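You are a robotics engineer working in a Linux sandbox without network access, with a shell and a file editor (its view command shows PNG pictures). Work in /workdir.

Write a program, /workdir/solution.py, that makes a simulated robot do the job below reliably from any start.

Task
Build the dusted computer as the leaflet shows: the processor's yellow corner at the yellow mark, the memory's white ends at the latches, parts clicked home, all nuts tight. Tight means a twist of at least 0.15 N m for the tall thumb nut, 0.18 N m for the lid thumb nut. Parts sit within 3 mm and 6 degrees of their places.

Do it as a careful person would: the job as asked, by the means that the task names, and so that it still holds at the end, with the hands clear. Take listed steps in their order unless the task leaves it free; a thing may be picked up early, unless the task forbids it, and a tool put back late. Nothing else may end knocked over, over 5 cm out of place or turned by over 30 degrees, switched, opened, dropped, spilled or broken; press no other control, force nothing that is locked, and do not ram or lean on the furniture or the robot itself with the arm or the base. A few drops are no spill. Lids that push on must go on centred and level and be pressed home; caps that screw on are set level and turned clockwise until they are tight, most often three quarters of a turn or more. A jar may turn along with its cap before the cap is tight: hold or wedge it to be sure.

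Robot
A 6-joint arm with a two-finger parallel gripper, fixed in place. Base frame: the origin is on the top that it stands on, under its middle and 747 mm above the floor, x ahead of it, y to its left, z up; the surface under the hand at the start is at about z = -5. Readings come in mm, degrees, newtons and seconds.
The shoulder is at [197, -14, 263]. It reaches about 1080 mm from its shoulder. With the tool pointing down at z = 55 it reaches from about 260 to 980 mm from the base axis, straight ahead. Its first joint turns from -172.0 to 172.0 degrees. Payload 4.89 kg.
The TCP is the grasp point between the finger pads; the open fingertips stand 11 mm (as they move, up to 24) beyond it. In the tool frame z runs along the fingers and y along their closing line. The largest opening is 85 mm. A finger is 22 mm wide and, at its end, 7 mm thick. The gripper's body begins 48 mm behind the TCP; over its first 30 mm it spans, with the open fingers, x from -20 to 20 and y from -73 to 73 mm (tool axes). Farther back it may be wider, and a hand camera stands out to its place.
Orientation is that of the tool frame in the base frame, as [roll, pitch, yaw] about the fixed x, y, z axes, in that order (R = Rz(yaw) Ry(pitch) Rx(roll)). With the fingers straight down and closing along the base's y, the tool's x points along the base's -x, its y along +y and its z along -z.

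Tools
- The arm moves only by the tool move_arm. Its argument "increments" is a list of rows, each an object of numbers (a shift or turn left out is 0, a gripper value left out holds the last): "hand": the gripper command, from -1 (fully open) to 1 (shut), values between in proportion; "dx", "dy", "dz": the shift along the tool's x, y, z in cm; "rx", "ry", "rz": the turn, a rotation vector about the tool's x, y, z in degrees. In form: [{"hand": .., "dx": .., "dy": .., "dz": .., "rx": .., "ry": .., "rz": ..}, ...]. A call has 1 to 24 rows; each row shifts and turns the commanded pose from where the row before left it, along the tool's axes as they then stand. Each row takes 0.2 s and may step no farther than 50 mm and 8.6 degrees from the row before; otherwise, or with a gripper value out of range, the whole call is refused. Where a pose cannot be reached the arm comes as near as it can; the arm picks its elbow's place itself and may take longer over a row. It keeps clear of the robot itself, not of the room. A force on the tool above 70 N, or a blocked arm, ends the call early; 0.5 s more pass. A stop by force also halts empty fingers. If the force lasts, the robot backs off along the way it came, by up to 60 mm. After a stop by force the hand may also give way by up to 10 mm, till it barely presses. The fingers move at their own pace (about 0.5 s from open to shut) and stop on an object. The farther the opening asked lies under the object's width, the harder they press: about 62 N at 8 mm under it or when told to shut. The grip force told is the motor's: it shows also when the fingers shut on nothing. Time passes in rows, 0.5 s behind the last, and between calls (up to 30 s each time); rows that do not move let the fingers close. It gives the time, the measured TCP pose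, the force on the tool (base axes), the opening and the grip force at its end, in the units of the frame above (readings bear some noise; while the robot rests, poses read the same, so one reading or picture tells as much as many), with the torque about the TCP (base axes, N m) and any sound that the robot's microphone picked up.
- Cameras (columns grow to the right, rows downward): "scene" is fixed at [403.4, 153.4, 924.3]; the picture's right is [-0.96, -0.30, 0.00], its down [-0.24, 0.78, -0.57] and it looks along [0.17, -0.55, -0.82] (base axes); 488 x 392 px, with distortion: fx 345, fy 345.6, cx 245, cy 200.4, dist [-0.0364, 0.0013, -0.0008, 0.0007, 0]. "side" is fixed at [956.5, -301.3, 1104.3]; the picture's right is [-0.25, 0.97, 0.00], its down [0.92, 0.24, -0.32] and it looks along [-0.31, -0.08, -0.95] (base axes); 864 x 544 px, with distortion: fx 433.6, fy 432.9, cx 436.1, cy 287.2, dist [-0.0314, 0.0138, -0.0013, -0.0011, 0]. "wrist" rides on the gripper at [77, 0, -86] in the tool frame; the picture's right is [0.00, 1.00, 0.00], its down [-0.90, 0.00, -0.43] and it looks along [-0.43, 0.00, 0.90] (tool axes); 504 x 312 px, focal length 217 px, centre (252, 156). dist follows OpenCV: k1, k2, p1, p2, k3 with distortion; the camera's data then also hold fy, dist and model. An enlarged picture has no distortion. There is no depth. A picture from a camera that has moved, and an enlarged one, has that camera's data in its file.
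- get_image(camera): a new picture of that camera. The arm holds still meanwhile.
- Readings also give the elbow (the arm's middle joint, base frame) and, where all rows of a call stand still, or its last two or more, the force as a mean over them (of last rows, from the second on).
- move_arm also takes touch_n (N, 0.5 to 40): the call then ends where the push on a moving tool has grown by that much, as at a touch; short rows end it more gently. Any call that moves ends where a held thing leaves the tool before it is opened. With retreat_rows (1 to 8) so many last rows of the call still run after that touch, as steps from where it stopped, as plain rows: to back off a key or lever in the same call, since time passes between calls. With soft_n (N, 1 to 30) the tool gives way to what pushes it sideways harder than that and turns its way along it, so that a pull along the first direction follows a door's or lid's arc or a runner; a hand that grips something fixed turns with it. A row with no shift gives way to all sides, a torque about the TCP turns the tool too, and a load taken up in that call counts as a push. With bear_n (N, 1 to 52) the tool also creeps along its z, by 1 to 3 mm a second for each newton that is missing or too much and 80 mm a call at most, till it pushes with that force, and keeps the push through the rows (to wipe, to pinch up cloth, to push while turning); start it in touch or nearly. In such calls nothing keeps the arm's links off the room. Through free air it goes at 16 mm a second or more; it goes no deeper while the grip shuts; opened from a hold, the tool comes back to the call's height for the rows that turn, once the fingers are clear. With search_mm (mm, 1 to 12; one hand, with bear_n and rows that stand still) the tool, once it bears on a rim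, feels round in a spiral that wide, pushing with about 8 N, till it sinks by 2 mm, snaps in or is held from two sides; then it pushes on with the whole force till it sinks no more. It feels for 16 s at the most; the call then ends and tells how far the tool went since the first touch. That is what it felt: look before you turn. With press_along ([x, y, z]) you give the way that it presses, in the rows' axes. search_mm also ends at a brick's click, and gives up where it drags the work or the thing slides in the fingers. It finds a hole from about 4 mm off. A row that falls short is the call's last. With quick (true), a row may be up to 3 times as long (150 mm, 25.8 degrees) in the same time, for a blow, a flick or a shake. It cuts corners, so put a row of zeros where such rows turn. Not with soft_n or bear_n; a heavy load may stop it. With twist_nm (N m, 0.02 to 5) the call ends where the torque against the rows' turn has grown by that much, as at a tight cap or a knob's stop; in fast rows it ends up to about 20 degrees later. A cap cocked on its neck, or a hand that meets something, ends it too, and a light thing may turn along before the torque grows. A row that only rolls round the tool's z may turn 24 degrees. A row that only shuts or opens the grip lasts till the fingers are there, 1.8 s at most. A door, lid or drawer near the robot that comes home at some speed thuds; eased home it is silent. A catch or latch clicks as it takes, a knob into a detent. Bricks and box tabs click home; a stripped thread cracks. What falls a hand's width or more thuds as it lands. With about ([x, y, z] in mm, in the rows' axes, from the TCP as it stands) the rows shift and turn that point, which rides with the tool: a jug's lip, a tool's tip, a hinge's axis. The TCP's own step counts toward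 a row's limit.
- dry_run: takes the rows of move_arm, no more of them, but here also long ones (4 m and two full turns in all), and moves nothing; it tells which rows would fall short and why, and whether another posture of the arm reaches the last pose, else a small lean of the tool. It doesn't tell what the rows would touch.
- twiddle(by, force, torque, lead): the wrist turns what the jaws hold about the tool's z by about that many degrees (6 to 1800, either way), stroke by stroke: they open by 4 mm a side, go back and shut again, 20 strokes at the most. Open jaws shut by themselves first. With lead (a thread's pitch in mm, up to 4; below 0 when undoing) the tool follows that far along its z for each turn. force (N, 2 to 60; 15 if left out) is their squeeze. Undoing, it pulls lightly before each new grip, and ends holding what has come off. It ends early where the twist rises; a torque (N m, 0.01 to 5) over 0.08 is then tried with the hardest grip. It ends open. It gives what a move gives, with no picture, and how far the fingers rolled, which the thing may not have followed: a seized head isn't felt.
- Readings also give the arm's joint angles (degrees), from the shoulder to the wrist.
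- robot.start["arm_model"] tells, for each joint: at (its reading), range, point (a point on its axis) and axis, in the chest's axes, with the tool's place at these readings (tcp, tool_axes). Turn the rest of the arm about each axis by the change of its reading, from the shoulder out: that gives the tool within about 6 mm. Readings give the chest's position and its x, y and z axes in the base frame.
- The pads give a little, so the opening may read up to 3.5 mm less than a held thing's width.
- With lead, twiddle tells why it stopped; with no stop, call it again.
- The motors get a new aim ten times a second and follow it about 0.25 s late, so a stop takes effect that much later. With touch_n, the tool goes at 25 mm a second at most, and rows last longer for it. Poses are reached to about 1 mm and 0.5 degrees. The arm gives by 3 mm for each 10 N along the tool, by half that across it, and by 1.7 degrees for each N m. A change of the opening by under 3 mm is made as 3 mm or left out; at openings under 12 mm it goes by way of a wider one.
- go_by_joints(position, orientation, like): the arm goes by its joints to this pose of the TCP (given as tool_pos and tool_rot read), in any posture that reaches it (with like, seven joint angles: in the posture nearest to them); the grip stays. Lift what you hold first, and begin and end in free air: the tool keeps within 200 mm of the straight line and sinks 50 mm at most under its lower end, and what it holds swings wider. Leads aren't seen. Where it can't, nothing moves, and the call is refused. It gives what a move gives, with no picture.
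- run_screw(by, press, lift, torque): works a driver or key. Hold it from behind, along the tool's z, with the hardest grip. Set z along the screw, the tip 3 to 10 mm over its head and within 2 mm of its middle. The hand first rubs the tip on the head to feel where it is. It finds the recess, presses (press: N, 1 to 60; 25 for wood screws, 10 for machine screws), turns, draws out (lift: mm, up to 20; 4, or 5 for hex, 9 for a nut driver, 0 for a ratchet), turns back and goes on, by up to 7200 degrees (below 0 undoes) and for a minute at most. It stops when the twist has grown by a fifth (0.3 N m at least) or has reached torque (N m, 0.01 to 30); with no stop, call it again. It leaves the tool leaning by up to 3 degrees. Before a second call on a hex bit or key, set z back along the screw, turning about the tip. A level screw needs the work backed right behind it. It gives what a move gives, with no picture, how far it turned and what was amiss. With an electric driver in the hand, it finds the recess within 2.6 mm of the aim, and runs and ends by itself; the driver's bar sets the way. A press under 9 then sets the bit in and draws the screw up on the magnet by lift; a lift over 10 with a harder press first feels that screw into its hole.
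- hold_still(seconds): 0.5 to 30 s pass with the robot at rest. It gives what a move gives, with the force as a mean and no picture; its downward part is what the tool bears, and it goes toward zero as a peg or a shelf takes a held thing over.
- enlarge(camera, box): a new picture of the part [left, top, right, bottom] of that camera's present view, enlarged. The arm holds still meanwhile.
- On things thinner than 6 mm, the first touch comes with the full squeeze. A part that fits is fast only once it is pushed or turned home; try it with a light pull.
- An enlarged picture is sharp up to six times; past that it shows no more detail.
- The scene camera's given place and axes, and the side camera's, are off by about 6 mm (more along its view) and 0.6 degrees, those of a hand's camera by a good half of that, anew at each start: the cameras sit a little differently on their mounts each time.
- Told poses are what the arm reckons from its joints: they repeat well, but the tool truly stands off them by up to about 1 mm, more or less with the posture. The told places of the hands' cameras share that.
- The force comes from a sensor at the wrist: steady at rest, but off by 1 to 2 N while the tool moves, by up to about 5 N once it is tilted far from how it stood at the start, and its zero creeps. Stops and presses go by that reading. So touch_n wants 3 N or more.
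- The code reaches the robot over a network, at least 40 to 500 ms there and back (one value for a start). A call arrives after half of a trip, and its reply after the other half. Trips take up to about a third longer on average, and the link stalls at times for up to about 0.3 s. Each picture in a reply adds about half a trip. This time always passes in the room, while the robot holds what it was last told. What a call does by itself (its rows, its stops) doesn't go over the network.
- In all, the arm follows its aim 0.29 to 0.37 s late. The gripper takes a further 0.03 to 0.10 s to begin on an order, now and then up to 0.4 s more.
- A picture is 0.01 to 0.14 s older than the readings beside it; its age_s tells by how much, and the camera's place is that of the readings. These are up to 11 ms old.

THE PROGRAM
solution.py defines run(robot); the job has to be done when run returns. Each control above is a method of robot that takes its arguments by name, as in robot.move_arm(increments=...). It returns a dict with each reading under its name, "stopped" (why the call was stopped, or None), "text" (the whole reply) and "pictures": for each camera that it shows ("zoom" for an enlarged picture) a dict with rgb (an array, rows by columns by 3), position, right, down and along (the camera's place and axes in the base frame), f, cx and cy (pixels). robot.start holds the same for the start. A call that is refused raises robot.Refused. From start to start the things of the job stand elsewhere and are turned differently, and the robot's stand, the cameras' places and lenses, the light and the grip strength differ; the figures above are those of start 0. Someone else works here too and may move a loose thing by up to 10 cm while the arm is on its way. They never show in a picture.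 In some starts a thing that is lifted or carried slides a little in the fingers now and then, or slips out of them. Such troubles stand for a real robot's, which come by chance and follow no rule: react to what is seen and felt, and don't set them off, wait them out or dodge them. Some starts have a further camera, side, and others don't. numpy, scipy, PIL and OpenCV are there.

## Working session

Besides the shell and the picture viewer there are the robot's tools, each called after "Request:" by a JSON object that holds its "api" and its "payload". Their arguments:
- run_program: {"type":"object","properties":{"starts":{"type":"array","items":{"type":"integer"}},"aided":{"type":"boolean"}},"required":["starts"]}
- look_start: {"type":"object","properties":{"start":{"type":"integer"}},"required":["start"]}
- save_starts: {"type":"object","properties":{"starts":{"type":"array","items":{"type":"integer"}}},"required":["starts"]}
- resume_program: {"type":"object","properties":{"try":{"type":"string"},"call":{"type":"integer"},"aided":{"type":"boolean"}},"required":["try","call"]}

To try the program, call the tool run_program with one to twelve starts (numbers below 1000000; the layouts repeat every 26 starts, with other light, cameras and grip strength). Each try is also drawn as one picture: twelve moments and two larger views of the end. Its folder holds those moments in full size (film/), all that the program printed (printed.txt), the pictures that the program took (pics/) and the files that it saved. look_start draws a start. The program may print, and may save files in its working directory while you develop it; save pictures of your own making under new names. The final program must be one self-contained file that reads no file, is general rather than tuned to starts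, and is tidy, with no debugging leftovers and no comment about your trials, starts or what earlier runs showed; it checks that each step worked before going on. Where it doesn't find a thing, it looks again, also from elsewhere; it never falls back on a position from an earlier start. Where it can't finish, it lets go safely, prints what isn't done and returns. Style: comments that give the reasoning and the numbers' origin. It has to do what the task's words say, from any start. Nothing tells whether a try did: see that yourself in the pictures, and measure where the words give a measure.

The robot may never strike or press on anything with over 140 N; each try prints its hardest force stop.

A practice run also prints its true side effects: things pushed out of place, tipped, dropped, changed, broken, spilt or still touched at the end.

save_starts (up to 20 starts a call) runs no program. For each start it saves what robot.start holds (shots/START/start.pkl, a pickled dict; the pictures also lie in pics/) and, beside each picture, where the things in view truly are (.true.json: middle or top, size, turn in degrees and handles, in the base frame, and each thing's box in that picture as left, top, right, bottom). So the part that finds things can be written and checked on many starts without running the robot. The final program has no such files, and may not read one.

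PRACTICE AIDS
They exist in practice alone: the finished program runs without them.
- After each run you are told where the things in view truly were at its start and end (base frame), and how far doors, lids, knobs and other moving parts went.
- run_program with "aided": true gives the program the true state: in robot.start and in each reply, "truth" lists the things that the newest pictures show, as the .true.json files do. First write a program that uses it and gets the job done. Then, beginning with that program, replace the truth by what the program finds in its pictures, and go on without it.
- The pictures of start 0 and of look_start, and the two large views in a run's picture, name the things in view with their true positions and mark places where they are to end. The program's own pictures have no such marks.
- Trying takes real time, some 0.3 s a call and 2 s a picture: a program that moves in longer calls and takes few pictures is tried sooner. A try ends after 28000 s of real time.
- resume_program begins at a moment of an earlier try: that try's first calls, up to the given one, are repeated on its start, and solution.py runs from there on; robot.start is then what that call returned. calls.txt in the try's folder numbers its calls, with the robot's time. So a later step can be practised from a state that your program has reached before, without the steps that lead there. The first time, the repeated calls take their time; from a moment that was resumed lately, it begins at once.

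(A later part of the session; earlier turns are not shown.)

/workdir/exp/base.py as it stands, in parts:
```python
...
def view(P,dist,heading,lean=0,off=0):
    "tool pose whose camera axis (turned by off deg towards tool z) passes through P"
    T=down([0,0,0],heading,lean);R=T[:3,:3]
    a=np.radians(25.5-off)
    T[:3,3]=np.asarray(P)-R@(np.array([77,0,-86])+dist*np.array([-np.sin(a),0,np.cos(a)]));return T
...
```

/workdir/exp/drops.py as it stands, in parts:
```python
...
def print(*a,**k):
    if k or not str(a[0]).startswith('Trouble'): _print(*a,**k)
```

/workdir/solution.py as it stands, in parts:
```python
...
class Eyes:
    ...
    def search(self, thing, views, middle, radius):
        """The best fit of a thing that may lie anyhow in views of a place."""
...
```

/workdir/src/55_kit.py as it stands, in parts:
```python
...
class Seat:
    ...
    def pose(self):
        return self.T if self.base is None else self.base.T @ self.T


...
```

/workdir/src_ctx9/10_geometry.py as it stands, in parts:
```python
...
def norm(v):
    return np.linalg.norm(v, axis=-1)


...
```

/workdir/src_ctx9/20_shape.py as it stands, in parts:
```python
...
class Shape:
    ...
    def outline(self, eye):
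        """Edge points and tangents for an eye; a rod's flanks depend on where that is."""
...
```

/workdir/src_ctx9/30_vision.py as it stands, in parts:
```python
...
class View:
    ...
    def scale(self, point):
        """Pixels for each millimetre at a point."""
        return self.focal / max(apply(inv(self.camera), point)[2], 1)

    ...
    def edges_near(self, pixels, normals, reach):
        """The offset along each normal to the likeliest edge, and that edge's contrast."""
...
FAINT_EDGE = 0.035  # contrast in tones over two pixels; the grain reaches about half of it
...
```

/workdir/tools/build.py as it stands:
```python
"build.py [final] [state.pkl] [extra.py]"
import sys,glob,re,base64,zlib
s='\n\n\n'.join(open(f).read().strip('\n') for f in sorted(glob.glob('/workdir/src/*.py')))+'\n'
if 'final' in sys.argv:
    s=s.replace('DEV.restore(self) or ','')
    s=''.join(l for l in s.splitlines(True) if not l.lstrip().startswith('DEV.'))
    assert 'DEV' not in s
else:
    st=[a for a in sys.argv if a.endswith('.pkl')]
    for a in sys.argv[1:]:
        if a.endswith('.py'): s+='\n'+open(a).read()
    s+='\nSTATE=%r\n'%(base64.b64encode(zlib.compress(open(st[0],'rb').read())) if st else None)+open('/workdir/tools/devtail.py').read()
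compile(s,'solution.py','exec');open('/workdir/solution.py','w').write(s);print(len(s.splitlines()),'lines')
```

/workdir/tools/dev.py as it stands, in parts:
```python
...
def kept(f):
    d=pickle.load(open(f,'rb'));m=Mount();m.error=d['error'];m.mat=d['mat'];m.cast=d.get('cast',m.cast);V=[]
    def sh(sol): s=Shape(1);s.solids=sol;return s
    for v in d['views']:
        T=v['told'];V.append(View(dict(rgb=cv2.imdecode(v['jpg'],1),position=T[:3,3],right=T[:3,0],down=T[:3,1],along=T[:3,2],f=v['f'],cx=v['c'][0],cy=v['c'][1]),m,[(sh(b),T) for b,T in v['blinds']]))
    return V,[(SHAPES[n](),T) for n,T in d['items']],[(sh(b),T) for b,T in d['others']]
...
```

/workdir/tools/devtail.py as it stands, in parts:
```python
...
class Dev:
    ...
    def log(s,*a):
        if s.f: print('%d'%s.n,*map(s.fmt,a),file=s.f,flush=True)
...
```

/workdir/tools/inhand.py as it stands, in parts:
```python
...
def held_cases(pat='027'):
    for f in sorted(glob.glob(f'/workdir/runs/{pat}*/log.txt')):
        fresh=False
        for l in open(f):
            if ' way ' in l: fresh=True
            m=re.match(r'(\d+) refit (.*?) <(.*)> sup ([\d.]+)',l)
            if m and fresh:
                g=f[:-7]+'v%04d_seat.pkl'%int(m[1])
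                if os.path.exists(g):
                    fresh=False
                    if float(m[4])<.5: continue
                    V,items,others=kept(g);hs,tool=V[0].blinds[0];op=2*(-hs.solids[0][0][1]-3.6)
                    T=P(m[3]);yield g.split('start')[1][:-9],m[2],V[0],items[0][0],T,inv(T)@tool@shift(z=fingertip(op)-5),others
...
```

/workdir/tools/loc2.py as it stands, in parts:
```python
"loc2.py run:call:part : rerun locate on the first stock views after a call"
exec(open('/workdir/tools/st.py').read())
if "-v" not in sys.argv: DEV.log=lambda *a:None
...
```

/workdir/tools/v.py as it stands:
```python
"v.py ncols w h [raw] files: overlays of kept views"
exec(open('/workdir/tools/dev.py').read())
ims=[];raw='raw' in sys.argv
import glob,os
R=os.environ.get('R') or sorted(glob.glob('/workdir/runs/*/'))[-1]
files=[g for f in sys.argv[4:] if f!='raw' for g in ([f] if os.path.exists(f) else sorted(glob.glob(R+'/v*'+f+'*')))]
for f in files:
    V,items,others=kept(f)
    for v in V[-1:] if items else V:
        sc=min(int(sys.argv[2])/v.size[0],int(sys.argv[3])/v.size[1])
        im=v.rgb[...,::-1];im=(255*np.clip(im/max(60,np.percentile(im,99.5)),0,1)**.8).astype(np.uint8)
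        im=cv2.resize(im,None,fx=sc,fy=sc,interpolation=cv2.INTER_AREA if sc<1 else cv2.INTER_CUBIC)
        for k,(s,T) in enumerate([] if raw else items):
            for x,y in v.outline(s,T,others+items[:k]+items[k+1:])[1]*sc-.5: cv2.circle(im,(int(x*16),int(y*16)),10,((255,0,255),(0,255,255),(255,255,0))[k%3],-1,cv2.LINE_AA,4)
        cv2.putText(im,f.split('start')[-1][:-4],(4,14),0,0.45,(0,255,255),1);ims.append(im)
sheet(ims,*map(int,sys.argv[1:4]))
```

```bash
cd /workdir && grep -h "find \|calib\|hints" runs/040_start134/log.txt runs/040_start139/log.txt | cut -c1-150; sed -n 596,662p runs/040_start141/log.txt | grep -v "check \|w 8[45]" | cut -c1-170 | grep -v refit
```

```text
6 hints [[0.54 [715.45 -308.33]] [0.28 [717.77 -302.17]] [0.83 [718.53 -303.16]]]
17 find frame <717.6 -306.5 -2.6|-0.0 0.2 5.5> sup 0.78 1862 merit 0.68 err [-1.27 -3.46 -1.56]
127 find holder <418.8 -361.0 -2.5|-0.0 0.0 172.8> sup 0.85 405 merit 0.75 err [-3.23 2.00 -1.04]
127 find leaflet <674.2 -611.6 -2.6|0.0 -0.0 166.8> sup 0.87 285 merit 0.85 
165 calib frame <719.0 -303.3 -1.2|-0.1 0.0 5.3> sup 0.84 12498 merit 0.00 err [-0.04 -0.21 -0.19] 7 [1.11 2.30 -2.13 -0.12 -0.13 0.16]
385 find holder <421.3 -363.8 -1.1|-0.0 0.0 172.6> sup 0.84 405 merit 0.75 err [-0.67 -0.82 0.35]
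385 find heat sink <1038.0 -167.0 -1.2|0.0 -0.0 62.4> sup 0.66 556 merit 0.65 err [1.01 -1.01 -0.19]
385 find tall nut <507.0 -210.3 5.7|0.0 -78.0 -65.7> sup 1.00 207 merit 1.00 err [0.53 -0.83 -0.49]
385 find tall nut <357.4 -187.5 5.7|-0.0 -78.0 82.1> sup 0.71 208 merit 0.71 err [0.90 -0.40 -0.49]
385 find fan <888.5 -123.7 -1.2|-0.0 0.0 79.7> sup 0.85 480 merit 0.73 err [0.48 -0.71 -0.19]
385 find power module <451.3 -100.9 3.8|90.0 -0.0 125.9> sup 0.95 258 merit 0.86 err [-0.13 -0.34 -0.18]
385 find lid <1031.3 -366.0 -1.2|-0.0 0.0 6.7> sup 0.86 1049 merit 0.78 err [0.34 -0.95 -0.20]
385 find lid nut <298.1 -172.4 -1.2|0.0 -0.0 0.1> sup 0.91 173 merit 0.91 err [1.08 -0.40 0.31]
385 find lid nut <403.9 -204.9 -1.2|0.0 0.0 0.1> sup 0.88 172 merit 0.88 err [0.90 0.15 0.31]
6 hints [[0.68 [723.94 -332.84]] [0.78 [716.73 -330.06]] [0.75 [718.27 -337.64]]]
17 find frame <717.8 -331.4 -2.6|-0.6 0.4 -177.4> sup 0.89 1817 merit 0.69 err [1.45 6.96 0.37]
62 find holder <390.7 -295.2 -2.7|-0.0 0.0 171.4> sup 0.90 279 merit 0.90 
62 find leaflet <762.6 -623.9 -2.6|0.0 -0.0 166.4> sup 0.78 245 merit 0.77 
100 calib frame <715.8 -338.1 -3.4|-0.1 0.1 -177.7> sup 0.91 12424 merit 0.00 err [-0.26 0.84 -0.44] 7 [-0.65 1.66 0.20 0.21 -0.71 0.21]
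254 find holder <387.9 -301.0 -3.4|0.0 0.0 171.1> sup 0.97 284 merit 0.97 err [-0.10 1.99 -0.91]
254 find heat sink <941.8 -136.2 -3.4|0.0 0.0 107.4> sup 0.83 567 merit 0.83 err [0.81 -1.25 -0.44]
254 find tall nut <558.4 -140.1 3.4|0.0 -78.0 113.3> sup 0.85 219 merit 0.85 err [1.55 0.31 -0.74]
254 find tall nut <533.8 -89.8 3.4|0.0 -78.0 148.4> sup 0.80 219 merit 0.80 err [1.23 0.67 -0.74]
254 find fan <713.4 -173.8 -3.4|-0.0 0.0 75.3> sup 0.88 469 merit 0.85 err [0.38 0.20 -0.44]
254 find power module <520.4 -492.8 1.6|90.0 0.0 -112.9> sup 1.00 412 merit 1.00 err [-1.15 1.22 -1.44]
254 find lid <1030.0 -305.2 -3.4|-0.0 0.0 176.8> sup 0.94 973 merit 0.85 err [0.96 -2.21 -0.38]
254 find lid nut <463.3 -151.1 -3.4|0.0 0.0 0.0> sup 0.97 172 merit 0.97 err [1.31 0.85 -0.94]
254 find lid nut <317.7 -122.5 -3.4|0.0 0.0 0.0> sup 0.97 173 merit 0.97 err [0.68 3.48 -0.94]
693   . move_ 1 t921 <-205.4 -492.8 93.8|-179.7 44.9 -120.4> F [0.20 -0.40 0.20] w 59.20 0.10
694   . move_ 5 touch_n=6 t924 <-205.0 -490.6 44.8|-179.6 45.0 -125.4> F [0.40 -0.50 0.10] w 59.20 0.10
698   . move_ 3 t929 <-205.8 -491.5 46.1|-179.9 45.1 -126.0> F [0.10 -1.30 -0.50] w 59.20 0.00
699   . move_ 6 touch_n=5 t931 <-205.8 -491.4 24.4|-179.9 45.1 -126.1> F [-0.20 -0.90 -0.20] w 59.20 0.10
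701   . move_ 1 t933 <-205.7 -491.6 24.4|-179.8 45.0 -126.0> F [-0.00 -1.20 -0.50] w 48.30 59.30
702   . move_ 5 touch_n=8 t935 <-184.8 -463.3 28.9|90.1 -0.1 -36.1> F [-0.00 -1.20 -0.80] w 48.30 59.90
703   . move_ 22 t940 <-116.4 -246.2 70.8|0.2 0.1 -42.7> F [2.00 0.70 -1.40] w 48.30 59.90
710 in hand 3
710 TROUBLE power module something lies where it was to be put down
710 ===== power module real 840
711   . move_ 24 t949 <-120.5 -293.1 132.2|24.1 -6.3 131.1> F [0.20 -0.60 -1.80] w 48.30 59.30
712   . move_ 6 t951 <-119.3 -290.2 129.7|11.0 -0.1 163.1> F [-0.20 -1.60 -1.60] w 48.30 59.90
718   . move_ 7 t955 <-97.3 -229.9 144.6|40.7 -0.1 123.1> F [1.20 -0.70 -1.30] w 48.30 59.30
724   . move_ 12 t959 <-188.6 -190.5 103.1|-9.2 -0.4 63.1> F [0.90 1.70 1.50] w 48.30 59.60
730   . move_ 8 t963 <-105.8 -228.8 144.5|36.0 -0.1 23.1> F [0.40 -0.40 -1.90] w 48.30 59.10
736   . move_ 12 t968 <-30.7 -184.1 110.8|-4.3 -0.6 -57.0> F [1.30 0.10 -2.70] w 48.30 59.90
742   . move_ 7 t971 <-98.2 -230.1 144.3|36.1 0.1 -77.0> F [1.20 0.30 -1.40] w 48.30 59.50
748   . move_ 7 t975 <-89.1 -241.8 143.3|31.0 -0.0 -126.8> F [0.60 -1.10 -1.40] w 48.30 59.90
751 ===== stock real 872
752   . move_ 13 t980 <-116.3 -246.2 69.6|-0.1 -0.2 -42.6> F [2.50 0.20 -1.00] w 48.30 59.30
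759 in hand 0
759 TROUBLE power module something lies where it was to be put down
759 ===== power module real 880
760   . move_ 24 t989 <-120.8 -290.9 136.8|23.2 -7.7 130.5> F [-0.20 -1.00 -1.30] w 48.30 59.80
761   . move_ 6 t991 <-119.1 -289.9 130.3|10.7 -0.4 162.7> F [0.80 -1.30 -1.30] w 48.30 59.80
767   . move_ 7 t994 <-97.8 -229.7 144.1|40.8 0.3 122.8> F [0.90 -0.50 -1.30] w 48.30 58.70
773   . move_ 12 t999 <-188.8 -190.0 102.9|-9.0 -0.7 62.9> F [2.20 1.80 1.40] w 48.30 59.50
779   . move_ 8 t1003 <-105.8 -228.1 143.9|35.9 -0.2 22.6> F [0.90 -0.20 -1.00] w 48.30 59.20
785   . move_ 12 t1007 <-30.0 -183.2 111.0|-4.1 -0.5 -57.0> F [1.60 -0.80 -2.30] w 48.30 59.30
789   . move_ 7 t1010 <-98.5 -230.5 144.2|35.8 -0.2 -77.4> F [1.30 -0.50 -1.40] w 48.30 58.70
795   . move_ 7 t1014 <-88.9 -241.5 143.1|31.1 0.1 -127.5> F [0.10 -0.10 -1.50] w 48.30 59.00
798 ===== stock real 908
799   . move_ 6 t1018 <-105.4 -174.2 70.3|0.1 0.2 -102.3> F [1.00 -2.00 -2.90] w 48.30 58.60
806 in hand 0
807   . move_ 24 touch_n=4 t1026 <-105.2 -174.4 3.3|0.1 0.1 -102.5> F [1.10 -0.70 -1.60] w 48.30 59.20 stopped in row 20: the force on the tool changed by as much as was 
808   . move_ 1 t1027 <-86.1 -178.5 41.5|179.2 -35.7 168.9> F [1.00 -1.00 -3.20] w 58.80 0.20
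808 TROUBLE power module the power module was not where it should be
808 ===== power module real 919
809   . move_ 7 touch_n=12 t1030 <-85.7 -177.6 91.4|179.1 -35.7 168.9> F [1.40 -1.30 -2.80] w 58.80 0.00
```

```bash
cd /workdir && grep -n "^710 refit\|^759 refit\|^806 refit\|locate power\|^687 way" runs/040_start141/log.txt | cut -c1-200; R=runs/040_start141 python3 tools/v.py 3 500 400 0710 0759 0806
```

```text
593:687 way 88.48 <0.0 19.5 35.2|180.0 -45.0 -90.0> <525.2 -188.0 -1.9|0.0 0.0 180.0>
605:710 refit power module <524.3 -187.5 68.3|0.1 -0.2 179.6> sup 0.51 221 merit 0.51 err [-0.68 0.51 0.32] by [-0.21 -0.03 -0.00 -0.00 -0.00 0.29]
606:710 refit power module <524.2 -187.7 69.2|0.1 0.0 179.5> sup 0.55 239 merit 0.55 err [-0.83 0.29 1.20] by [-0.22 -0.36 0.74 -0.00 0.00 -0.30]
607:710 refit power module <524.0 -188.0 69.4|0.5 -0.3 179.5> sup 0.59 243 merit 0.59 err [-0.93 0.17 1.40] by [0.40 -0.29 -1.02 -0.00 -0.45 0.41]
608:710 refit power module <524.2 -181.7 69.0|-9.2 -0.3 179.5> sup 0.82 164 merit 0.82 err [-0.73 3.40 0.73] by [0.59 -0.11 2.18 -0.00 9.26 0.45]
627:759 refit power module <524.1 -187.8 67.6|-0.2 -0.5 179.5> sup 0.82 164 merit 0.82 err [-0.77 4.19 0.60] by [-0.11 -0.09 -0.00 -0.00 -0.00 0.39]
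628:759 refit power module <524.0 -187.8 68.9|-0.2 -0.3 179.3> sup 0.86 175 merit 0.86 err [-0.92 4.17 1.94] by [-0.29 -0.11 1.28 -0.00 0.00 -0.51]
629:759 refit power module <523.9 -188.0 68.5|0.0 -0.5 179.4> sup 0.85 176 merit 0.85 err [-0.91 4.05 1.52] by [0.36 -0.22 -0.84 -0.00 -0.21 0.40]
630:759 refit power module <523.9 -188.1 68.4|0.3 -0.5 179.4> sup 0.85 176 merit 0.85 err [-0.90 4.00 1.44] by [0.32 -0.22 -0.83 -0.00 -0.45 0.45]
649:806 refit power module <565.2 -247.5 68.4|0.0 -0.1 120.0> sup 0.73 171 merit 0.73 err [2.24 3.48 0.40] by [0.23 -0.10 0.00 -0.00 -0.00 0.14]
650:806 refit power module <565.0 -247.9 73.2|0.1 0.0 119.3> sup 0.81 177 merit 0.81 err [2.00 3.08 5.17] by [-0.20 -0.10 4.90 -0.00 0.01 -0.86]
651:806 refit power module <565.2 -248.1 66.1|0.6 -0.0 120.0> sup 0.68 161 merit 0.68 err [2.39 2.97 -1.91] by [-1.13 0.41 1.77 -0.00 -0.51 0.12]
652:806 refit power module <564.7 -248.3 66.1|1.6 -0.2 119.8> sup 0.74 162 merit 0.74 err [2.16 2.86 -1.94] by [-1.15 0.37 1.58 -0.00 -1.54 0.35]
674:851 locate power module <559.5 -250.0 -1.7|-0.1 -0.0 -59.6> sup 0.79 2225 merit 0.73 err [0.53 1.05 -0.66]
```

View /workdir/out/m.png

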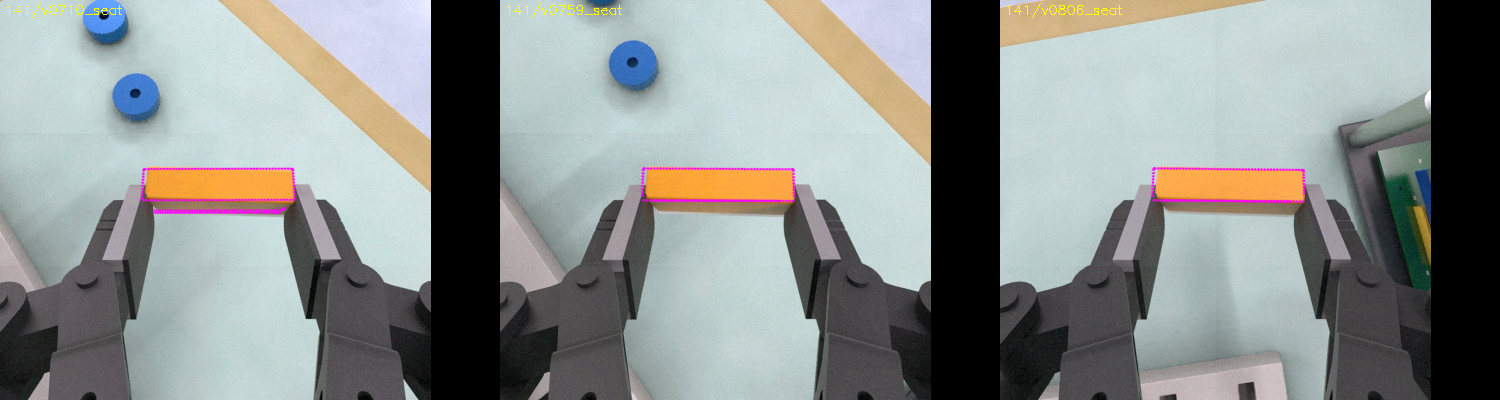

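```bash
cd /workdir && cat tools/slides2.py; grep -c "in hand [123]" runs/03[67]*/log.txt runs/040*/log.txt
```

```text
import re,glob,sys,numpy as np
np.set_printoptions(precision=1,suppress=True)
def triples(pats):
  for f in sorted(sum((glob.glob(f'/workdir/runs/{p}*/log.txt') for p in pats),[])):
    L=open(f).read().split('\n');k=0
    for i,l in enumerate(L):
        if ' way ' in l: k=0
        m=re.match(r'(\d+) in hand (\d)',l)
        if m:
            R=[re.match(r'(\d+) refit (.*?) <.*sup ([\d.]+) (\d+) merit (\S+) err \[(.*?)\] by \[(.*)\]',x) for x in L[i-4:i]]
            fr=re.search(r'err \[(.*?)\]',L[i+1]) if L[i+1].startswith(m[1]+' ') else None
            if all(R): yield f,int(m[1]),R[0][2],k,int(m[2]),[float(r[3]) for r in R],[np.array(r[6].split(),float)-(np.array(fr[1].split(),float) if fr else 0) for r in R],[np.array(r[7].split(),float) for r in R],bool(fr)
            k+=1
if __name__=='__main__':
  n=0
  for f,c,name,k,ch,sup,err,by,fr in triples(sys.argv[1:]):
    e=[np.linalg.norm(x*(1,1,.5)) for x in err];n+=1
    if k<2 and max(e)<30 and (ch or e[0]>min(e)+.7): print(f[14:-8].replace('start',''),c,name[:8],k,'ch',ch,*sup,err[0],'->',err[1],err[2],err[3],by[3][[0,2,4]])
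  print(n)
runs/036_start114/log.txt:3
runs/036_start117/log.txt:9
runs/036_start120/log.txt:2
runs/036_start123/log.txt:2
runs/036_start125/log.txt:1
runs/036_start129/log.txt:3
runs/037_start130/log.txt:4
runs/037_start131/log.txt:2
runs/037_start132/log.txt:4
runs/037_start138/log.txt:0
runs/037_start144/log.txt:2
runs/037_start145/log.txt:3
runs/040_start134/log.txt:2
runs/040_start135/log.txt:0
runs/040_start137/log.txt:0
runs/040_start139/log.txt:2
runs/040_start141/log.txt:2
```

```bash
cd /workdir && cat > tools/slides3.py <<'E'
exec(open('/workdir/tools/st.py').read())
import re
def P(s):
    a,b=s.split('|');return pose(Rotation.from_euler('xyz',np.array(b.split(),float),degrees=True).as_matrix(),np.array(a.split(),float))
for f in sorted(sum((glob.glob(f'/workdir/runs/{p}*/log.txt') for p in sys.argv[1:]),[])):
    L=open(f).read().split('\n')
    for i,l in enumerate(L):
        m=re.match(r'(\d+) in hand ([123])',l)
        if not m: continue
        R=[re.match(r'(\d+) refit (.*?) <(.*?)> sup ([\d.]+) (\d+) merit (\S+) err \[(.*?)\] by \[(.*)\]',x) for x in L[i-4:i]]
        if not all(R) or any(r[1]!=m[1] for r in R): continue
        V,items,others=kept(f[:-7]+'v%04d_seat.pkl'%int(m[1]));view=V[0];sh=items[0][0];o=[]
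        for r in (R[0],R[int(m[2])]):
            T=P(r[3]);_,px,n=view.outline(sh,T,others);c=view.edges_near(px,n,max(2.0,0.5*view.scale(T[:3,3])))[1][abs(n[:,1])>.7]>FAINT_EDGE
            o.append('%s %d/%d e%.1f'%(r[4],c.sum(),len(c),norm(np.array(r[7].split(),float))))
        print(f[14:-8].replace('start',''),m[1],R[0][2][:6],m[2],*o,sep=' | ')
E
python3 tools/slides3.py 037 040
```

```text
037_130 | 640 | memory | 2 | 0.90 19/23 e0.9 | 0.93 23/23 e1.4
037_130 | 687 | memory | 1 | 0.79 19/24 e0.6 | 0.89 23/23 e0.8
037_130 | 833 | power  | 2 | 0.31 52/195 e3.7 | 0.88 186/195 e5.3
037_130 | 949 | lid | 1 | 0.81 317/318 e1.6 | 0.88 318/319 e1.7
037_131 | 1078 | networ | 2 | 0.96 8/10 e1.5 | 0.97 10/10 e2.0
037_131 | 1147 | power  | 2 | 0.69 144/193 e1.5 | 0.81 174/194 e3.1
037_132 | 664 | networ | 2 | 0.89 8/10 e0.6 | 1.00 10/10 e2.3
037_132 | 672 | networ | 1 | 0.97 7/10 e2.2 | 1.00 10/10 e1.2
037_132 | 821 | lid | 1 | 0.53 285/332 e0.8 | 0.59 223/327 e0.4
037_132 | 827 | lid | 1 | 0.59 222/327 e0.6 | 0.70 310/332 e1.2
037_144 | 346 | proces | 3 | 0.70 187/222 e1.3 | 0.81 214/222 e1.7
037_144 | 1041 | lid | 2 | 0.81 334/344 e1.3 | 0.87 332/343 e1.4
037_145 | 1002 | lid | 3 | 0.76 311/321 e2.2 | 0.84 285/324 e7.4
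037_145 | 1388 | lid | 1 | 0.57 50/59 e0.7 | 0.73 34/60 e0.4
037_145 | 1394 | lid | 2 | 0.79 53/60 e0.4 | 0.79 50/59 e0.9
040_134 | 816 | memory | 1 | 0.83 19/24 e0.8 | 0.94 24/24 e2.1
040_134 | 824 | memory | 1 | 0.85 17/24 e1.5 | 0.91 24/24 e1.6
040_139 | 825 | networ | 1 | 0.95 7/10 e1.0 | 1.00 10/10 e0.4
040_139 | 869 | power  | 1 | 0.70 158/197 e1.7 | 0.81 180/199 e2.9
040_141 | 575 | memory | 1 | 0.84 20/24 e0.9 | 0.95 24/24 e1.5
040_141 | 710 | power  | 3 | 0.51 118/202 e0.9 | 0.82 138/146 e3.6
```

```bash
cd /workdir && cat src/00_head.py src/10_geometry.py src/20_shape.py; sed -n 60,118p src/30_vision.py
```

```text
"""Build the open frame computer in the order of its leaflet.

Everything is located by fitting the kit's known shapes to the hand camera's
pictures. Each part is looked at before it is gripped, again in the hand above
its place, and once more after it has been built in.
"""

import itertools
from contextlib import suppress
from functools import cached_property, lru_cache

import cv2
import numpy as np
from scipy.spatial.transform import Rotation


# ---------------------------------------------------------------- geometry
# Poses are 4x4 matrices; lengths are in mm and angles in degrees.

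X, Y, Z = np.eye(3)


def pose(rotation=None, place=(0, 0, 0)):
    out = np.eye(4)
    if rotation is not None:
        out[:3, :3] = rotation
    out[:3, 3] = place
    return out


def shift(x=0.0, y=0.0, z=0.0):
    return pose(None, (x, y, z))


def turn(axis, degrees):
    return pose(cv2.Rodrigues(np.radians(degrees) * np.asarray(axis, float))[0])


def flat(x, y, z, heading):
    return shift(x, y, z) @ turn(Z, heading)


def from_twist(twist):
    """Pose from three shifts and a rotation vector."""
    return shift(*twist[:3]) @ turn(twist[3:], 1)


def to_twist(T):
    return np.r_[T[:3, 3], np.degrees(Rotation.from_matrix(T[:3, :3]).as_rotvec())]


def inv(T):
    return pose(T[:3, :3].T, -T[:3, :3].T @ T[:3, 3])


def apply(T, points):
    return np.asarray(points, float) @ T[:3, :3].T + T[:3, 3]


def norm(v):
    return np.linalg.norm(v, axis=-1)


def unit(v):
    return v / norm(v)[..., None]


def bearing(v):
    return np.degrees(np.arctan2(v[1], v[0]))


def wrap(degrees, period=360):
    return (degrees + period / 2) % period - period / 2


def angle_between(a, b):
    return np.degrees(np.arctan2(norm(np.cross(a, b)), np.dot(a, b)))


def apart(A, B):
    """Distance and angle between two poses."""
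    twist = to_twist(inv(A) @ B)
    return norm(twist[:3]), norm(twist[3:])


def blend(A, B, share):
    return A @ from_twist(share * to_twist(inv(A) @ B))


def level(T):
    """The same place and heading with z straight up."""
    return flat(*T[:3, 3], bearing(T[:3, 0]))


def lattice(*axes):
    return np.stack(np.meshgrid(*axes, indexing="ij"), -1).reshape(-1, len(axes)).astype(float)


# ------------------------------------------------------------------ shapes

class Shape:
    """What is known of a thing's form, in its own frame.

    Edges are what a picture shows of it. Solids (upright boxes and rods) hide
    edges and are what the hand must keep clear of. Spots are points of known
    colour that tell it from other things and tell its ends apart; its surround
    is the same for the free mat about it.
    """

    def __init__(self, spacing):
        self.spacing, self.extent = spacing, 0.0
        self.points, self.tangents = np.zeros((0, 3)), np.zeros((0, 3))
        self.solids, self.barrels, self.spots, self.surround = [], [], {}, {}

    def _add(self, points, tangents):
        self.points = np.vstack([self.points, points])
        self.tangents = np.vstack([self.tangents, np.broadcast_to(tangents, points.shape)])

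    def _shares(self, length, least):
        count = max(least, int(length / self.spacing))
        return (np.arange(count)[:, None] + 0.5) / count

    def line(self, a, b, least=1):
        way = np.subtract(b, a)
        # Short edges get their points closer, since they alone tell how far a long thing has slid.
        self._add(a + self._shares(norm(way), max(least, min(int(norm(way)), 6))) * way, way / norm(way))

    def loop(self, corners):
        for a, b in zip(corners, corners[1:] + corners[:1]):
            self.line(a, b)

    def rect(self, x, y, size_x, size_y, z):
        self.loop([(x + i * size_x / 2, y + j * size_y / 2, z) for i, j in CORNERS])

    def ring(self, x, y, radius, z):
        angle = 2 * np.pi * self._shares(2 * np.pi * radius, 10)
        self._add((x, y, z) + radius * (np.cos(angle) * X + np.sin(angle) * Y),
                  np.cos(angle) * Y - np.sin(angle) * X)

    def solid(self, x, y, size_x, size_y, foot, top, is_round=False):
        self.solids.append((np.array([x, y, (foot + top) / 2]),
                            np.array([size_x, size_y, top - foot]) / 2, is_round))
        self.extent = max(self.extent, norm([abs(x) + size_x / 2, abs(y) + size_y / 2, top]))

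    def box(self, x, y, size_x, size_y, foot, top, top_only=False):
        self.solid(x, y, size_x, size_y, foot, top)
        self.rect(x, y, size_x, size_y, top)
        if not top_only:
            self.rect(x, y, size_x, size_y, foot)
            for i, j in CORNERS:
                corner = (x + i * size_x / 2, y + j * size_y / 2)
                self.line(corner + (foot,), corner + (top,))

    def rod(self, x, y, radius, foot, top, top_only=False):
        self.solid(x, y, 2 * radius, 2 * radius, foot, top, True)
        self.ring(x, y, radius, top)
        if not top_only:
            self.ring(x, y, radius, foot)
            self.barrels.append((x, y, radius, foot, top))

    def spot(self, colour, *points):
        self.spots[colour] = np.array([*self.spots.get(colour, ()), *points], float)

    def beside(self, colour, *points):
        self.surround[colour] = np.array(points, float)

    def outline(self, eye):
        """Edge points and tangents for an eye; a rod's flanks depend on where that is."""
        points, tangents = [self.points], [self.tangents]
        for x, y, radius, foot, top in self.barrels:
            sight = eye[:2] - (x, y)
            for side in (-1, 1):
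                angle = np.arctan2(sight[1], sight[0]) + side * np.arccos(min(1, radius / norm(sight)))
                start = np.array([x + radius * np.cos(angle), y + radius * np.sin(angle), foot])
                points.append(start + self._shares(top - foot, 2) * (top - foot) * Z)
                tangents.append(np.broadcast_to(Z, points[-1].shape))
        return np.vstack(points), np.vstack(tangents)

    def crossings(self, points, eye, grow):
        """For each solid, the share of the way from each point to the eye where it leaves that solid, or 0."""
        sight = eye - points
        sight[abs(sight) < 1e-9] = 1e-9
        for middle, half, is_round in self.solids:
            start = points - middle
            a, b = (-half - grow - start) / sight, (half + grow - start) / sight
            enter, leave = np.minimum(a, b).max(1), np.maximum(a, b).min(1)
            if is_round:
                square = (sight[:, :2] ** 2).sum(1)
                nearest = -(start[:, :2] * sight[:, :2]).sum(1) / square
                chord = nearest ** 2 - ((start[:, :2] ** 2).sum(1) - (half[0] + grow) ** 2) / square
                chord = np.sqrt(np.maximum(chord, 0))
                enter, leave = np.maximum(enter, nearest - chord), np.minimum(leave, nearest + chord)
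            yield leave * (np.maximum(enter, 0) < np.minimum(leave, 1))

    def hides(self, points, eye, grow=-0.12):
        """Which points a solid hides. Solids are shrunk a hair so as not to hide their own rims."""
        return sum(self.crossings(points, eye, grow), np.zeros(len(points))) > 0

    def skin(self, count):
        """Points strewn evenly over the surface, and the outward normals there."""
        points = RANDOM.uniform(self.points.min(0) - 1, self.points.max(0) + 1, (400 * count, 3))
        points = points[abs(self.distance(points) + 0.4) < 0.4][:count]
        return points, unit(np.stack([self.distance(points + e) - self.distance(points - e) for e in NUDGES], -1))

    def distance(self, points):
        """Distance of each point from the nearest solid, below zero inside."""
        if not self.solids:
            return np.full(len(points), np.inf)
        middle, half, is_round = map(np.array, zip(*self.solids))
        offset = points[:, None] - middle
        over = abs(offset) - half
        over[:, is_round, 0] = norm(offset[:, is_round, :2]) - half[is_round, 0]
        over[:, is_round, 1] = -np.inf
        return (norm(np.maximum(over, 0)) + np.minimum(over.max(2), 0)).min(1)


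CORNERS = ((1, 1), (-1, 1), (-1, -1), (1, -1))
NUDGES = 0.01 * np.eye(3)
RANDOM = np.random.default_rng(0)


            return np.clip(hues[..., 3] / 0.08 - 0.4, 0, 1)
        if colour == "mat":
            beyond = (hues[..., :3] - (self.mat[[0, 2, 1]] - self.mat[1])) ** 2 / MAT_RANGE ** 2
        else:
            low, high = np.float32(COLOURS[colour]).T
            beyond = (hues[..., :3] - np.clip(hues[..., :3], low - np.outer(shaded, SHADE), high)) / HUE_BLUR
        return np.exp(-np.einsum("...k,...k", beyond, beyond))

    def project(self, points, T=None, camera=None):
        to_camera = inv(self.camera if camera is None else camera)
        local = apply(to_camera if T is None else to_camera @ T, points)
        return self.centre + self.focal * local[..., :2] / np.maximum(local[..., 2:], 1)

    def inside(self, pixels, margin=2):
        return ((pixels > margin) & (pixels < self.size - margin)).all(-1)

    def on_plane(self, pixels, height):
        """Where the sight lines through pixels meet a level plane."""
        slopes = (np.asarray(pixels, float) - self.centre) / self.focal
        rays = np.concatenate([slopes, np.ones_like(slopes[..., :1])], -1) @ self.camera[:3, :3].T
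        eye = self.camera[:3, 3]
        return eye + rays * (height - eye[2]) / np.minimum(rays[..., 2:], -1e-3)

    def scale(self, point):
        """Pixels for each millimetre at a point."""
        return self.focal / max(apply(inv(self.camera), point)[2], 1)

    def sees(self, points, shape, T, others=()):
        """Which of a shape's points are in the picture with nothing before them."""
        eye = self.camera[:3, 3]
        seen = self.inside(self.project(points, T))
        seen[seen] = ~shape.hides(points[seen], apply(inv(T), eye))
        for other, place in [*self.blinds, *others]:
            seen[seen] = ~other.hides(apply(inv(place) @ T, points[seen]), apply(inv(place), eye), 0.3)
        return seen

    def faces(self, spots, shape, T, others=()):
        """Which of a shape's spots show their colour: those seen at more than a grazing 12 degrees."""
        if shape.distance(spots).min() < -1:  # spots inside a thing stand for its whole body
            return self.sees(spots, Shape(1), T, others)
        sight = apply(inv(T), self.camera[:3, 3]) - spots
        return self.sees(spots, shape, T, others) & (shape.distance(spots + 3 * sight / norm(sight)[:, None]) > 0.6)

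    def outline(self, shape, T, others=()):
        """A shape's visible edge points (own frame), their pixels and their normals in the picture."""
        points, tangents = shape.outline(apply(inv(T), self.camera[:3, 3]))
        seen = self.sees(points, shape, T, others)
        points, tangents = points[seen], tangents[seen]
        pixels = self.project(points, T)
        along = self.project(points + 0.1 * tangents, T) - pixels
        # An edge that points at the eye shrinks to a dot and has no direction.
        keep = norm(along) > 0.025 * self.scale(T[:3, 3])
        along = along[keep] / norm(along[keep])[:, None]
        return points[keep], pixels[keep], along[:, ::-1] * (1, -1)

    def edges_near(self, pixels, normals, reach):
        """The offset along each normal to the likeliest edge, and that edge's contrast."""
        steps = np.arange(-int(reach) - 2, int(reach) + 3)
        tangents = normals[:, ::-1] * (-1, 1)
```

```bash
cd /workdir && cat src/50_things.py
```

```text
# ------------------------------------------------------------------ things
# Sizes are those of the kit, measured in close-up pictures. Each part's own
# frame has z up as it is built in, with the origin under its middle.

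def frame_shape():
    s = Shape(3)
    s.box(0, 0, 259.6, 199.6, 0, 7, top_only=True)
    s.box(-25, 0, 170, 170, 14, 16, top_only=True)  # main board
    for i, j in CORNERS:
        s.rod(120 * i, 90 * j, 6, 8, 90)  # post
        if i == j:
            s.rod(120 * i, 90 * j, 3, 90, 103)  # stud for the lid
        corner = np.array([-40 + 22 * i, 18 + 22 * j, 24])  # guide of the processor's socket
        s.line(corner, corner - 10 * i * X)
        s.line(corner, corner - 10 * j * Y)
    s.box(-40, 18, 44, 44, 16, 20.9)  # processor's socket
    s.rect(-40, 18, 33.9, 33.9, 20.9)
    s.rect(-40, 18, 13.8, 13.8, 20.9)
    for y in (-26, 62):
        s.rod(-40, y, 2, 26, 42.6)  # stud for the heat sink
    for x in (18, 44):
        s.box(x, 12, 8.2, 139.8, 16, 24.4)  # memory slot
        s.box(x, -60.3, 7.9, 4.7, 16, 29)  # its latch
    s.box(-60, -70, 31.8, 8.3, 16, 24.5)  # card slot
    s.box(22, -75, 55.8, 13.8, 16, 27)  # power socket
    s.box(94, 0, 14.1, 107, 8, 32)  # drive bay
    for y, width, top in ((-31, 17.8, 31.7), (-6, 16, 41.8), (18, 16, 41.8), (50, 31.8, 27.7)):
        s.box(-101.4, y, 19, width, 16, top, top_only=True)  # port
    for k in range(7):
        s.rod(-82, 12 * k - 20, 2.8, 16, 23.7, top_only=True)  # capacitor
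    s.spot("green", *lattice((-8, 4), (-55, -20, 20, 50, 80), (16,)), *lattice((-70, -55), (-55, -30, 60, 80), (16,)),
           *lattice((-104, -85, -30), (-79, -55), (16,)), *lattice((31, 56), (-40, 70), (16,)))
    s.spot("dark", *lattice((67, 124), (-70, -25, 25, 70), (8,)), *lattice((-95, -30, 30, 95), (-95, 95), (8,)),
           *lattice((-125,), (-70, -50, 75), (8,)))
    s.beside("not dark", *lattice((-136, 136), (-70, 0, 70), (4,)), *lattice((-95, 0, 95), (-106, 106), (4,)))
    s.spot("grey", (-101, -31, 32), (-101, -6, 42), (-101, 18, 42), (-101, 44, 28), (-101, 58, 28))
    return s


def stud_shape():
    """What stands out of the lid of one of the frame's studs."""
    s = Shape(0.4)
    s.rod(0, 0, 3.05, 0, 8.3)
    s.ring(0, 0, 2, 10.2)
    return s


def holder_shape():
    s = Shape(3)
    s.box(0, 0, 249.4, 149.4, 0, 16)
    s.rect(90, -35, 10.6, 53, 16)  # the spare slot; the others are hidden by what stands in them
    s.solid(90, 40, 27, 27, 16, 25)  # the processor's pedestal
    s.spot("pale", *lattice((5, 55, 115), (-66, 66), (16,)), (60, 0, 16), (115, 0, 16), (-25, -68, 16), (-25, 68, 16))
    s.beside("red", *lattice((-104, -64), (-40, 5, 55), (34,)))
    s.beside("blue", (30, -20, 50), (30, 10, 50))
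    return s


def leaflet_shape():
    """The sloping sheet's lowest row of pictures, which is what a view from above the work shows."""
    def on_sheet(*points):
        return list(apply(shift(0, -96.5, 5.7) @ turn(X, 60), np.array([(x, y, 0) for x, y in points])))

    s = Shape(4)
    for a, b in itertools.pairwise(on_sheet((-209.5, 95), (-209.5, 0), (209.5, 0), (209.5, 95))):
        s.line(a, b)
    s.loop(on_sheet((-66.5, 87.5), (3.5, 72.5), (5.5, 51), (-15, 12), (-86.5, 30), (-85, 51)))
    s.loop(on_sheet((78, 13), (163, 13), (163, 78.3), (78, 78.3)))
    s.spot("paper", *on_sheet(*itertools.product((-105, 20, 62, 180), (20, 45, 70)), (-170, 6), (-45, 5), (120, 5)))
    s.spot("ink", *on_sheet((-62, 37), (-40, 21), (-10, 45), (82, 45), *itertools.product((100, 150), (17, 75))))
    return s


def leaflet_bulk():
    """The sloping leaflet as a stair of boxes."""
    s = Shape(1)
    for k in range(1, 9):
        front = -100 + 150 * (k - 1) / 8
        s.solid(0, (front + 100) / 2, 430, 100 - front, 0, 272 * k / 8)
    return s


def wall_shape():
    """The wall behind the table, from the middle of the mat's front rim."""
    s = Shape(1)
    s.solid(0, 675 + 200, 4000, 400, -100, 2000)
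    return s


def stand_shape():
    """The robot's own plate, mast and first joint, and the unseen room behind them, in the base frame."""
    s = Shape(1)
    s.solid(20, -48, 295, 370, -20, 112)
    s.solid(-80, -175, 40, 40, 0, 1200, True)
    s.solid(60, 0, 140, 140, 0, 340, True)
    s.solid(-140 - 200, 0, 400, 800, -100, 2000)
    return s


def processor_shape():
    s = Shape(1)
    s.box(0, 0, 37.5, 37.5, 0, 1.6)
    s.box(0, 0, 32.8, 32.8, 1.6, 4.2)
    s.line((-15.8, -4.5, 4.4), (-4.5, -15.8, 4.4))
    s.spot("gold", (-13, -13, 4.7), (-13.5, -10, 4.7), (-10, -13.5, 4.7))
    s.spot("pale", (0, 0, 4.7), (12, 12, 4.7), (12, -12, 4.7), (-12, 12, 4.7))
    s.spot("green", *lattice((-17.8, 17.8), (-10, 10), (1.9,)), *lattice((-10, 10), (-17.8, 17.8), (1.9,)),
           *lattice((-10, 10), (-10, 10), (0,)))
    return s


def sink_shape():
    s = Shape(1.2)
    s.box(0, 0, 51.8, 52, 0, 24.1)
    s.box(0, 0, 17.9, 103.4, 0, 2.9)
    for y in (-44, 44):
        s.ring(0, y, 2.77, 2.9)
    for i, j in CORNERS:
        s.rod(20 * i, 20 * j, 1.55, 24.1, 28.8)
    s.spot("striped", *lattice((-20, 0, 20), (-20, 0, 20), (24.1,)), *lattice((-25.9, 25.9), (-10, 10), (17,)))
    s.spot("pale", *lattice((-6, 6), (-49, -43, -37, 37, 43, 49), (0, 3)))
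    s.beside("not striped", *lattice((-25, 25), (-45, 45), (0,)), *lattice((-42, 42), (-15, 15), (12,)))
    return s


def fan_shape():
    s = Shape(1.2)
    s.box(0, 0, 49.9, 49.9, 0, 13.8)
    s.ring(0, 0, 8.5, 13.8)  # label
    for z in (0, 13.8):
        s.ring(0, 0, 22.5, z)
        for i, j in CORNERS:
            s.ring(20 * i, 20 * j, 2, z)
    s.spot("pale", (0, 0, 14), *lattice((-4.5, 4.5), (-4.5, 4.5), (14,)))
    s.spot("not pale", *lattice((-12, 12), (-6, 6), (14,)), *lattice((-6, 6), (-12, 12), (14,)), (0, 0, 0))
    s.spot("dark", *lattice((-22, 22), (-15, 15, -22, 22), (14,)), *lattice((-15, 15), (-22, 22), (0, 14)))
    s.beside("not dark", *lattice((-31, 31), (-10, 0, 10), (7,)), *lattice((-10, 0, 10), (-31, 31), (7,)))
    return s


def tall_nut_shape():
    s = Shape(1)
    s.rod(0, 0, 12.45, 26, 36.9)
    s.rod(0, 0, 7, 0, 26)
    s.ring(0, 0, 2.2, 0)
    s.ring(0, 0, 2.2, 36.9)
    s.spot("gold", *lattice((3,), (-4.5, 0, 4.5), (2, 10, 20)), *lattice((3,), (-10, 0, 10), (28, 35)))
    s.beside("not gold", *lattice((0,), (-11, 11), (2, 9, 16)), *lattice((0,), (-5, 5), (-6, 45)),
           *lattice((0,), (-17, 17), (31,)))
    return s


def lid_nut_shape():
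    s = Shape(1)
    s.rod(0, 0, 14, 4.2, 15)
    s.solid(0, 0, 16, 16, 0, 4.2, True)
    s.ring(0, 0, 8, 0)
    s.ring(0, 0, 3.2, 0)
    s.ring(0, 0, 3.2, 15)
    s.spot("blue", *(apply(turn(Z, angle), (10, 0, 13.5)) for angle in range(0, 360, 45)))
    s.beside("not blue", *lattice((-16, 16), (-16, 16), (6,)), (22, 0, 6), (-22, 0, 6), (0, 22, 6), (0, -22, 6))
    return s


def memory_shape():
    s = Shape(4)
    s.box(0, 0, 7.1, 133, 7.5, 34)
    s.solid(0, 0, 1.6, 133, 0, 7.5)  # contacts
    s.rect(0, 0, 1.6, 133, 0)
    s.loop([(-3.55, -52.3, 11), (-3.55, -52.3, 34), (3.55, -52.3, 34), (3.55, -52.3, 11)])  # rim of the white end
    s.spot("red", *lattice((0,), (-46, -20, 10, 40, 56, 62), (34,)), *lattice((-3.5, 3.5), (-40, 10, 60), (25,)))
    s.spot("gold", *lattice((-0.8, 0.8), (-40, 0, 40), (4,)))
    s.spot("pale", (0, -57, 34), (0, -62, 34), (3.5, -59, 25), (-3.5, -59, 25))
    return s


def card_shape():
    s = Shape(2.5)
    s.box(0, 0, 69.5, 4.9, 8, 49.7)
    s.box(-26, 0, 17.8, 11.7, 26, 42.2)  # port
    s.box(0, 0, 25, 1.6, 0, 8)
    s.spot("gold", *lattice((-9, 1, 9), (-0.8, 0.8), (4,)))
    s.spot("blue", *lattice((-28, 0, 28), (0,), (49.7,)), *lattice((0, 26), (-2.5, 2.5), (20, 34)))
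    s.spot("grey", *lattice((-30, -22), (-5.9, 5.9), (34,)), *lattice((-26,), (-4.3, 4.3), (42.2,)))
    return s


def power_shape():
    s = Shape(1)
    s.box(0, 0, 51.1, 8.4, 0, 12)
    s.box(0, 0, 48, 10, 12, 35.9)
    s.spot("orange", *lattice((-19, 0, 19), (-5, 5), (17, 31)), (-15, 0, 36), (15, 0, 36))
    s.spot("grey", *lattice((-20, 0, 20), (-4.2, 4.2), (6,)))
    s.beside("not orange", (0, 0, 45), (0, 0, -9), (32, 0, 24), (-32, 0, 24))
    return s


def drive_shape():
    s = Shape(3)
    s.box(0, 0, 7, 99.8, 0, 69.9)
    for x in (-3.5, 3.5):
        s.loop([(x, -35, 27.6), (x, 35, 27.6), (x, 35, 63.7), (x, -35, 63.7)])  # label
    s.spot("grey", *lattice((0,), (-40, 0, 40), (70,)), *lattice((-3.5, 3.5), (-43, 43), (20, 60)))
    s.spot("pale", *lattice((-3.5, 3.5), (-31, 31), (44, 60)))
    return s


def lid_shape():
    s = Shape(2.5)
    for z in (0, 4):
        s.rect(0, 0, 259.5, 199.5, z)
    s.rect(0, 0, 211.8, 156, 4)  # window
    # The handle is a rounded bar. Its ends get many points: a hand that holds it sees no other edges across it.
    s.solid(0, 0, 77, 15, 4.5, 27)
    for i, j in CORNERS:
        s.line((38 * i, 8 * j, 7), (38 * i, 8 * j, 25), 18)
    for k in (-1, 1):
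        s.line((39.6 * k, -5.5, 4.9), (39.6 * k, 5.5, 4.9), 30)
        s.line((38.6 * k, -5.5, 27.8), (38.6 * k, 5.5, 27.8), 10)
        for z in (6.5, 25.8):
            s.line((-37, 8 * k, z), (37, 8 * k, z))
        s.solid(117.83 * k, 0, 23.85, 199.5, 0, 4)
        s.solid(0, 88.87 * k, 259.5, 21.75, 0, 4)
        s.ring(120 * k, 90 * k, 3.8, 4)
    s.spot("dark", *lattice((0, -28, 28), (0,), (26.5,)), *lattice((-118, 118), (-60, 0, 60), (4,)),
           *lattice((-100, -50, 0, 50, 100), (-89, 89), (4,)))
    s.beside("not dark", *lattice((-80, 0, 80), (-55, 55), (4,)))
    return s


def lid_bulk():
    s = lid_shape()
    s.solid(0, 0, 260, 200, -90, 4)  # with the pane, and the room below that a hand from above cannot get into
    return s


def fingertip(opening):
    """How far the fingertips stand beyond the TCP: they swing on links 57 mm long."""
    return np.sqrt(57.15 ** 2 - (opening / 2 - 4.9) ** 2) - 32.4


def finger_links(opening):
    """One finger's links as (from, to) in the tool's y and z, with their half width in x."""
    knuckle = np.array([opening / 2 + 7.5, fingertip(opening) - 43])
    joint = knuckle + (17.5, -7)
    return ((knuckle, np.array([13, -77]), 19.5), (knuckle, joint, 14),
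            (joint, np.array([60, -65 - opening / 4]), 13))


def hand_shape(opening):
    """The fingers as the hand's camera sees them, in the tool frame."""
    s = Shape(1)
    tip = fingertip(opening)
    for side in (-1, 1):
        s.solid(0, side * (opening / 2 + 3.6), 22, 7.2, tip - 37.5, tip)
        s.solid(0, side * (opening / 2 + 10.5), 15, 7.5, tip - 40, tip - 5.5)
        for a, b, half_width in finger_links(opening):
            for y, z in np.linspace(a, b, 2 + int(norm(b - a) / 15)):
                s.solid(0, side * y, 2 * half_width, 17, z - 9, z + 9)
    return s


@lru_cache(maxsize=None)
def hand_balls(opening):
    """The hand as balls (x, y, z, radius) in the tool frame."""
    tip = fingertip(opening)
    finger = [lattice((-11, 11), opening / 2 + np.array([0, 7]), tip - np.array([0, 10, 20]), (0,)),  # its edges
              lattice((-7.5, 0, 7.5), (opening / 2 + 3.5,), tip - np.arange(3.5, 38, 7.5), (3.5,)),
              lattice((-3.5, 3.5), (opening / 2 + 10.5,), tip - np.arange(10, 38, 8), (3.5,))]
    for a, b, half_width in finger_links(opening):
        for y, z in np.linspace(a, b, 2 + int(norm(b - a) / 12)):
            finger.append(lattice((7 - half_width, half_width - 7), (y,), (z,), (7,)))
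    finger = np.vstack(finger)
    body = [lattice((0,), (-26, 0, 26), (-80, -95), (17,)), lattice((0,), (-12, 12), (-63,), (16,)),
            lattice((0,), (0,), (-122, -145), (42,)), lattice((-42,), (-9, 9), (-95, -108), (18,)),
            [(81, 0, -97, 22), (55, 0, -112, 10)]]  # palm, motor, its side box, camera on its bracket
    return np.vstack([finger, finger * (1, -1, 1, 1), *body])
```

```bash
cd /workdir && cat > tools/lint.py <<'E'
import ast,re,sys,collections
s=open('/workdir/solution.py').read();t=ast.parse(s)
words=collections.Counter(re.findall(r'[A-Za-z_]\w*',re.sub(r'#.*','',re.sub(r'""".*?"""','',s,flags=re.S))))
for n in ast.walk(t):
    if isinstance(n,(ast.FunctionDef,ast.ClassDef)) and words[n.name]<2 and n.name not in('run','__init__'): print('unused def',n.name,n.lineno)
    if isinstance(n,ast.FunctionDef):
        loads={x.id for x in ast.walk(n) if isinstance(x,ast.Name) and isinstance(x.ctx,ast.Load)}
        st={x.id for x in ast.walk(n) if isinstance(x,ast.Name) and isinstance(x.ctx,ast.Store)}|{a.arg for a in n.args.args}
        if u:=st-loads-{'_','self'}: print('unused local',n.name,u)
for n in t.body:
    if isinstance(n,ast.Assign):
        for x in ast.walk(n.targets[0]):
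            if isinstance(x,ast.Name) and words[x.id]<2: print('unused global',x.id)
attrs_l={x.attr for x in ast.walk(t) if isinstance(x,ast.Attribute) and isinstance(x.ctx,ast.Load)}
print('unused attrs',{x.attr for x in ast.walk(t) if isinstance(x,ast.Attribute) and isinstance(x.ctx,ast.Store)}-attrs_l)
for i,l in enumerate(s.split('\n')):
    if len(l)>120: print(i+1,len(l),l)
    if l!=l.rstrip(): print('trailing',i+1)
print('triple blank',s.count('\n\n\n\n'))
for i,l in enumerate(s.split('\n')):
    if re.search(r'\b(trial|runs?|starts?|layout|debug|truth)\b',l) and ('#' in l or '"""' in l): print('word',i+1,l.strip()[:150])
E
python3 tools/build.py final && python3 tools/lint.py
```

```text
2431 lines
unused def wrap 72
unused attrs set()
1759 122                 if all(self.clearance(shift(z=2) @ T, 0, obstacles) > 1 for T in straight(tool, shift(*pull) @ tool, 10)):
2056 121             fit = fit_closely([view], stud_shape(), seat.pose, (2 * doubt, 2 * doubt, 0.2, *[0.01] * 3), [held], UPRIGHT)
triple blank 0
word 589 """How well each row of edge points runs along the picture's edges, blurred by so many mm."""
word 696 """Closed-form joint angles for the posture that the arm starts in (elbow up, wrist outward)."""
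word 2275 # Fast while it runs freely, then by small steps with a reading after each.
```

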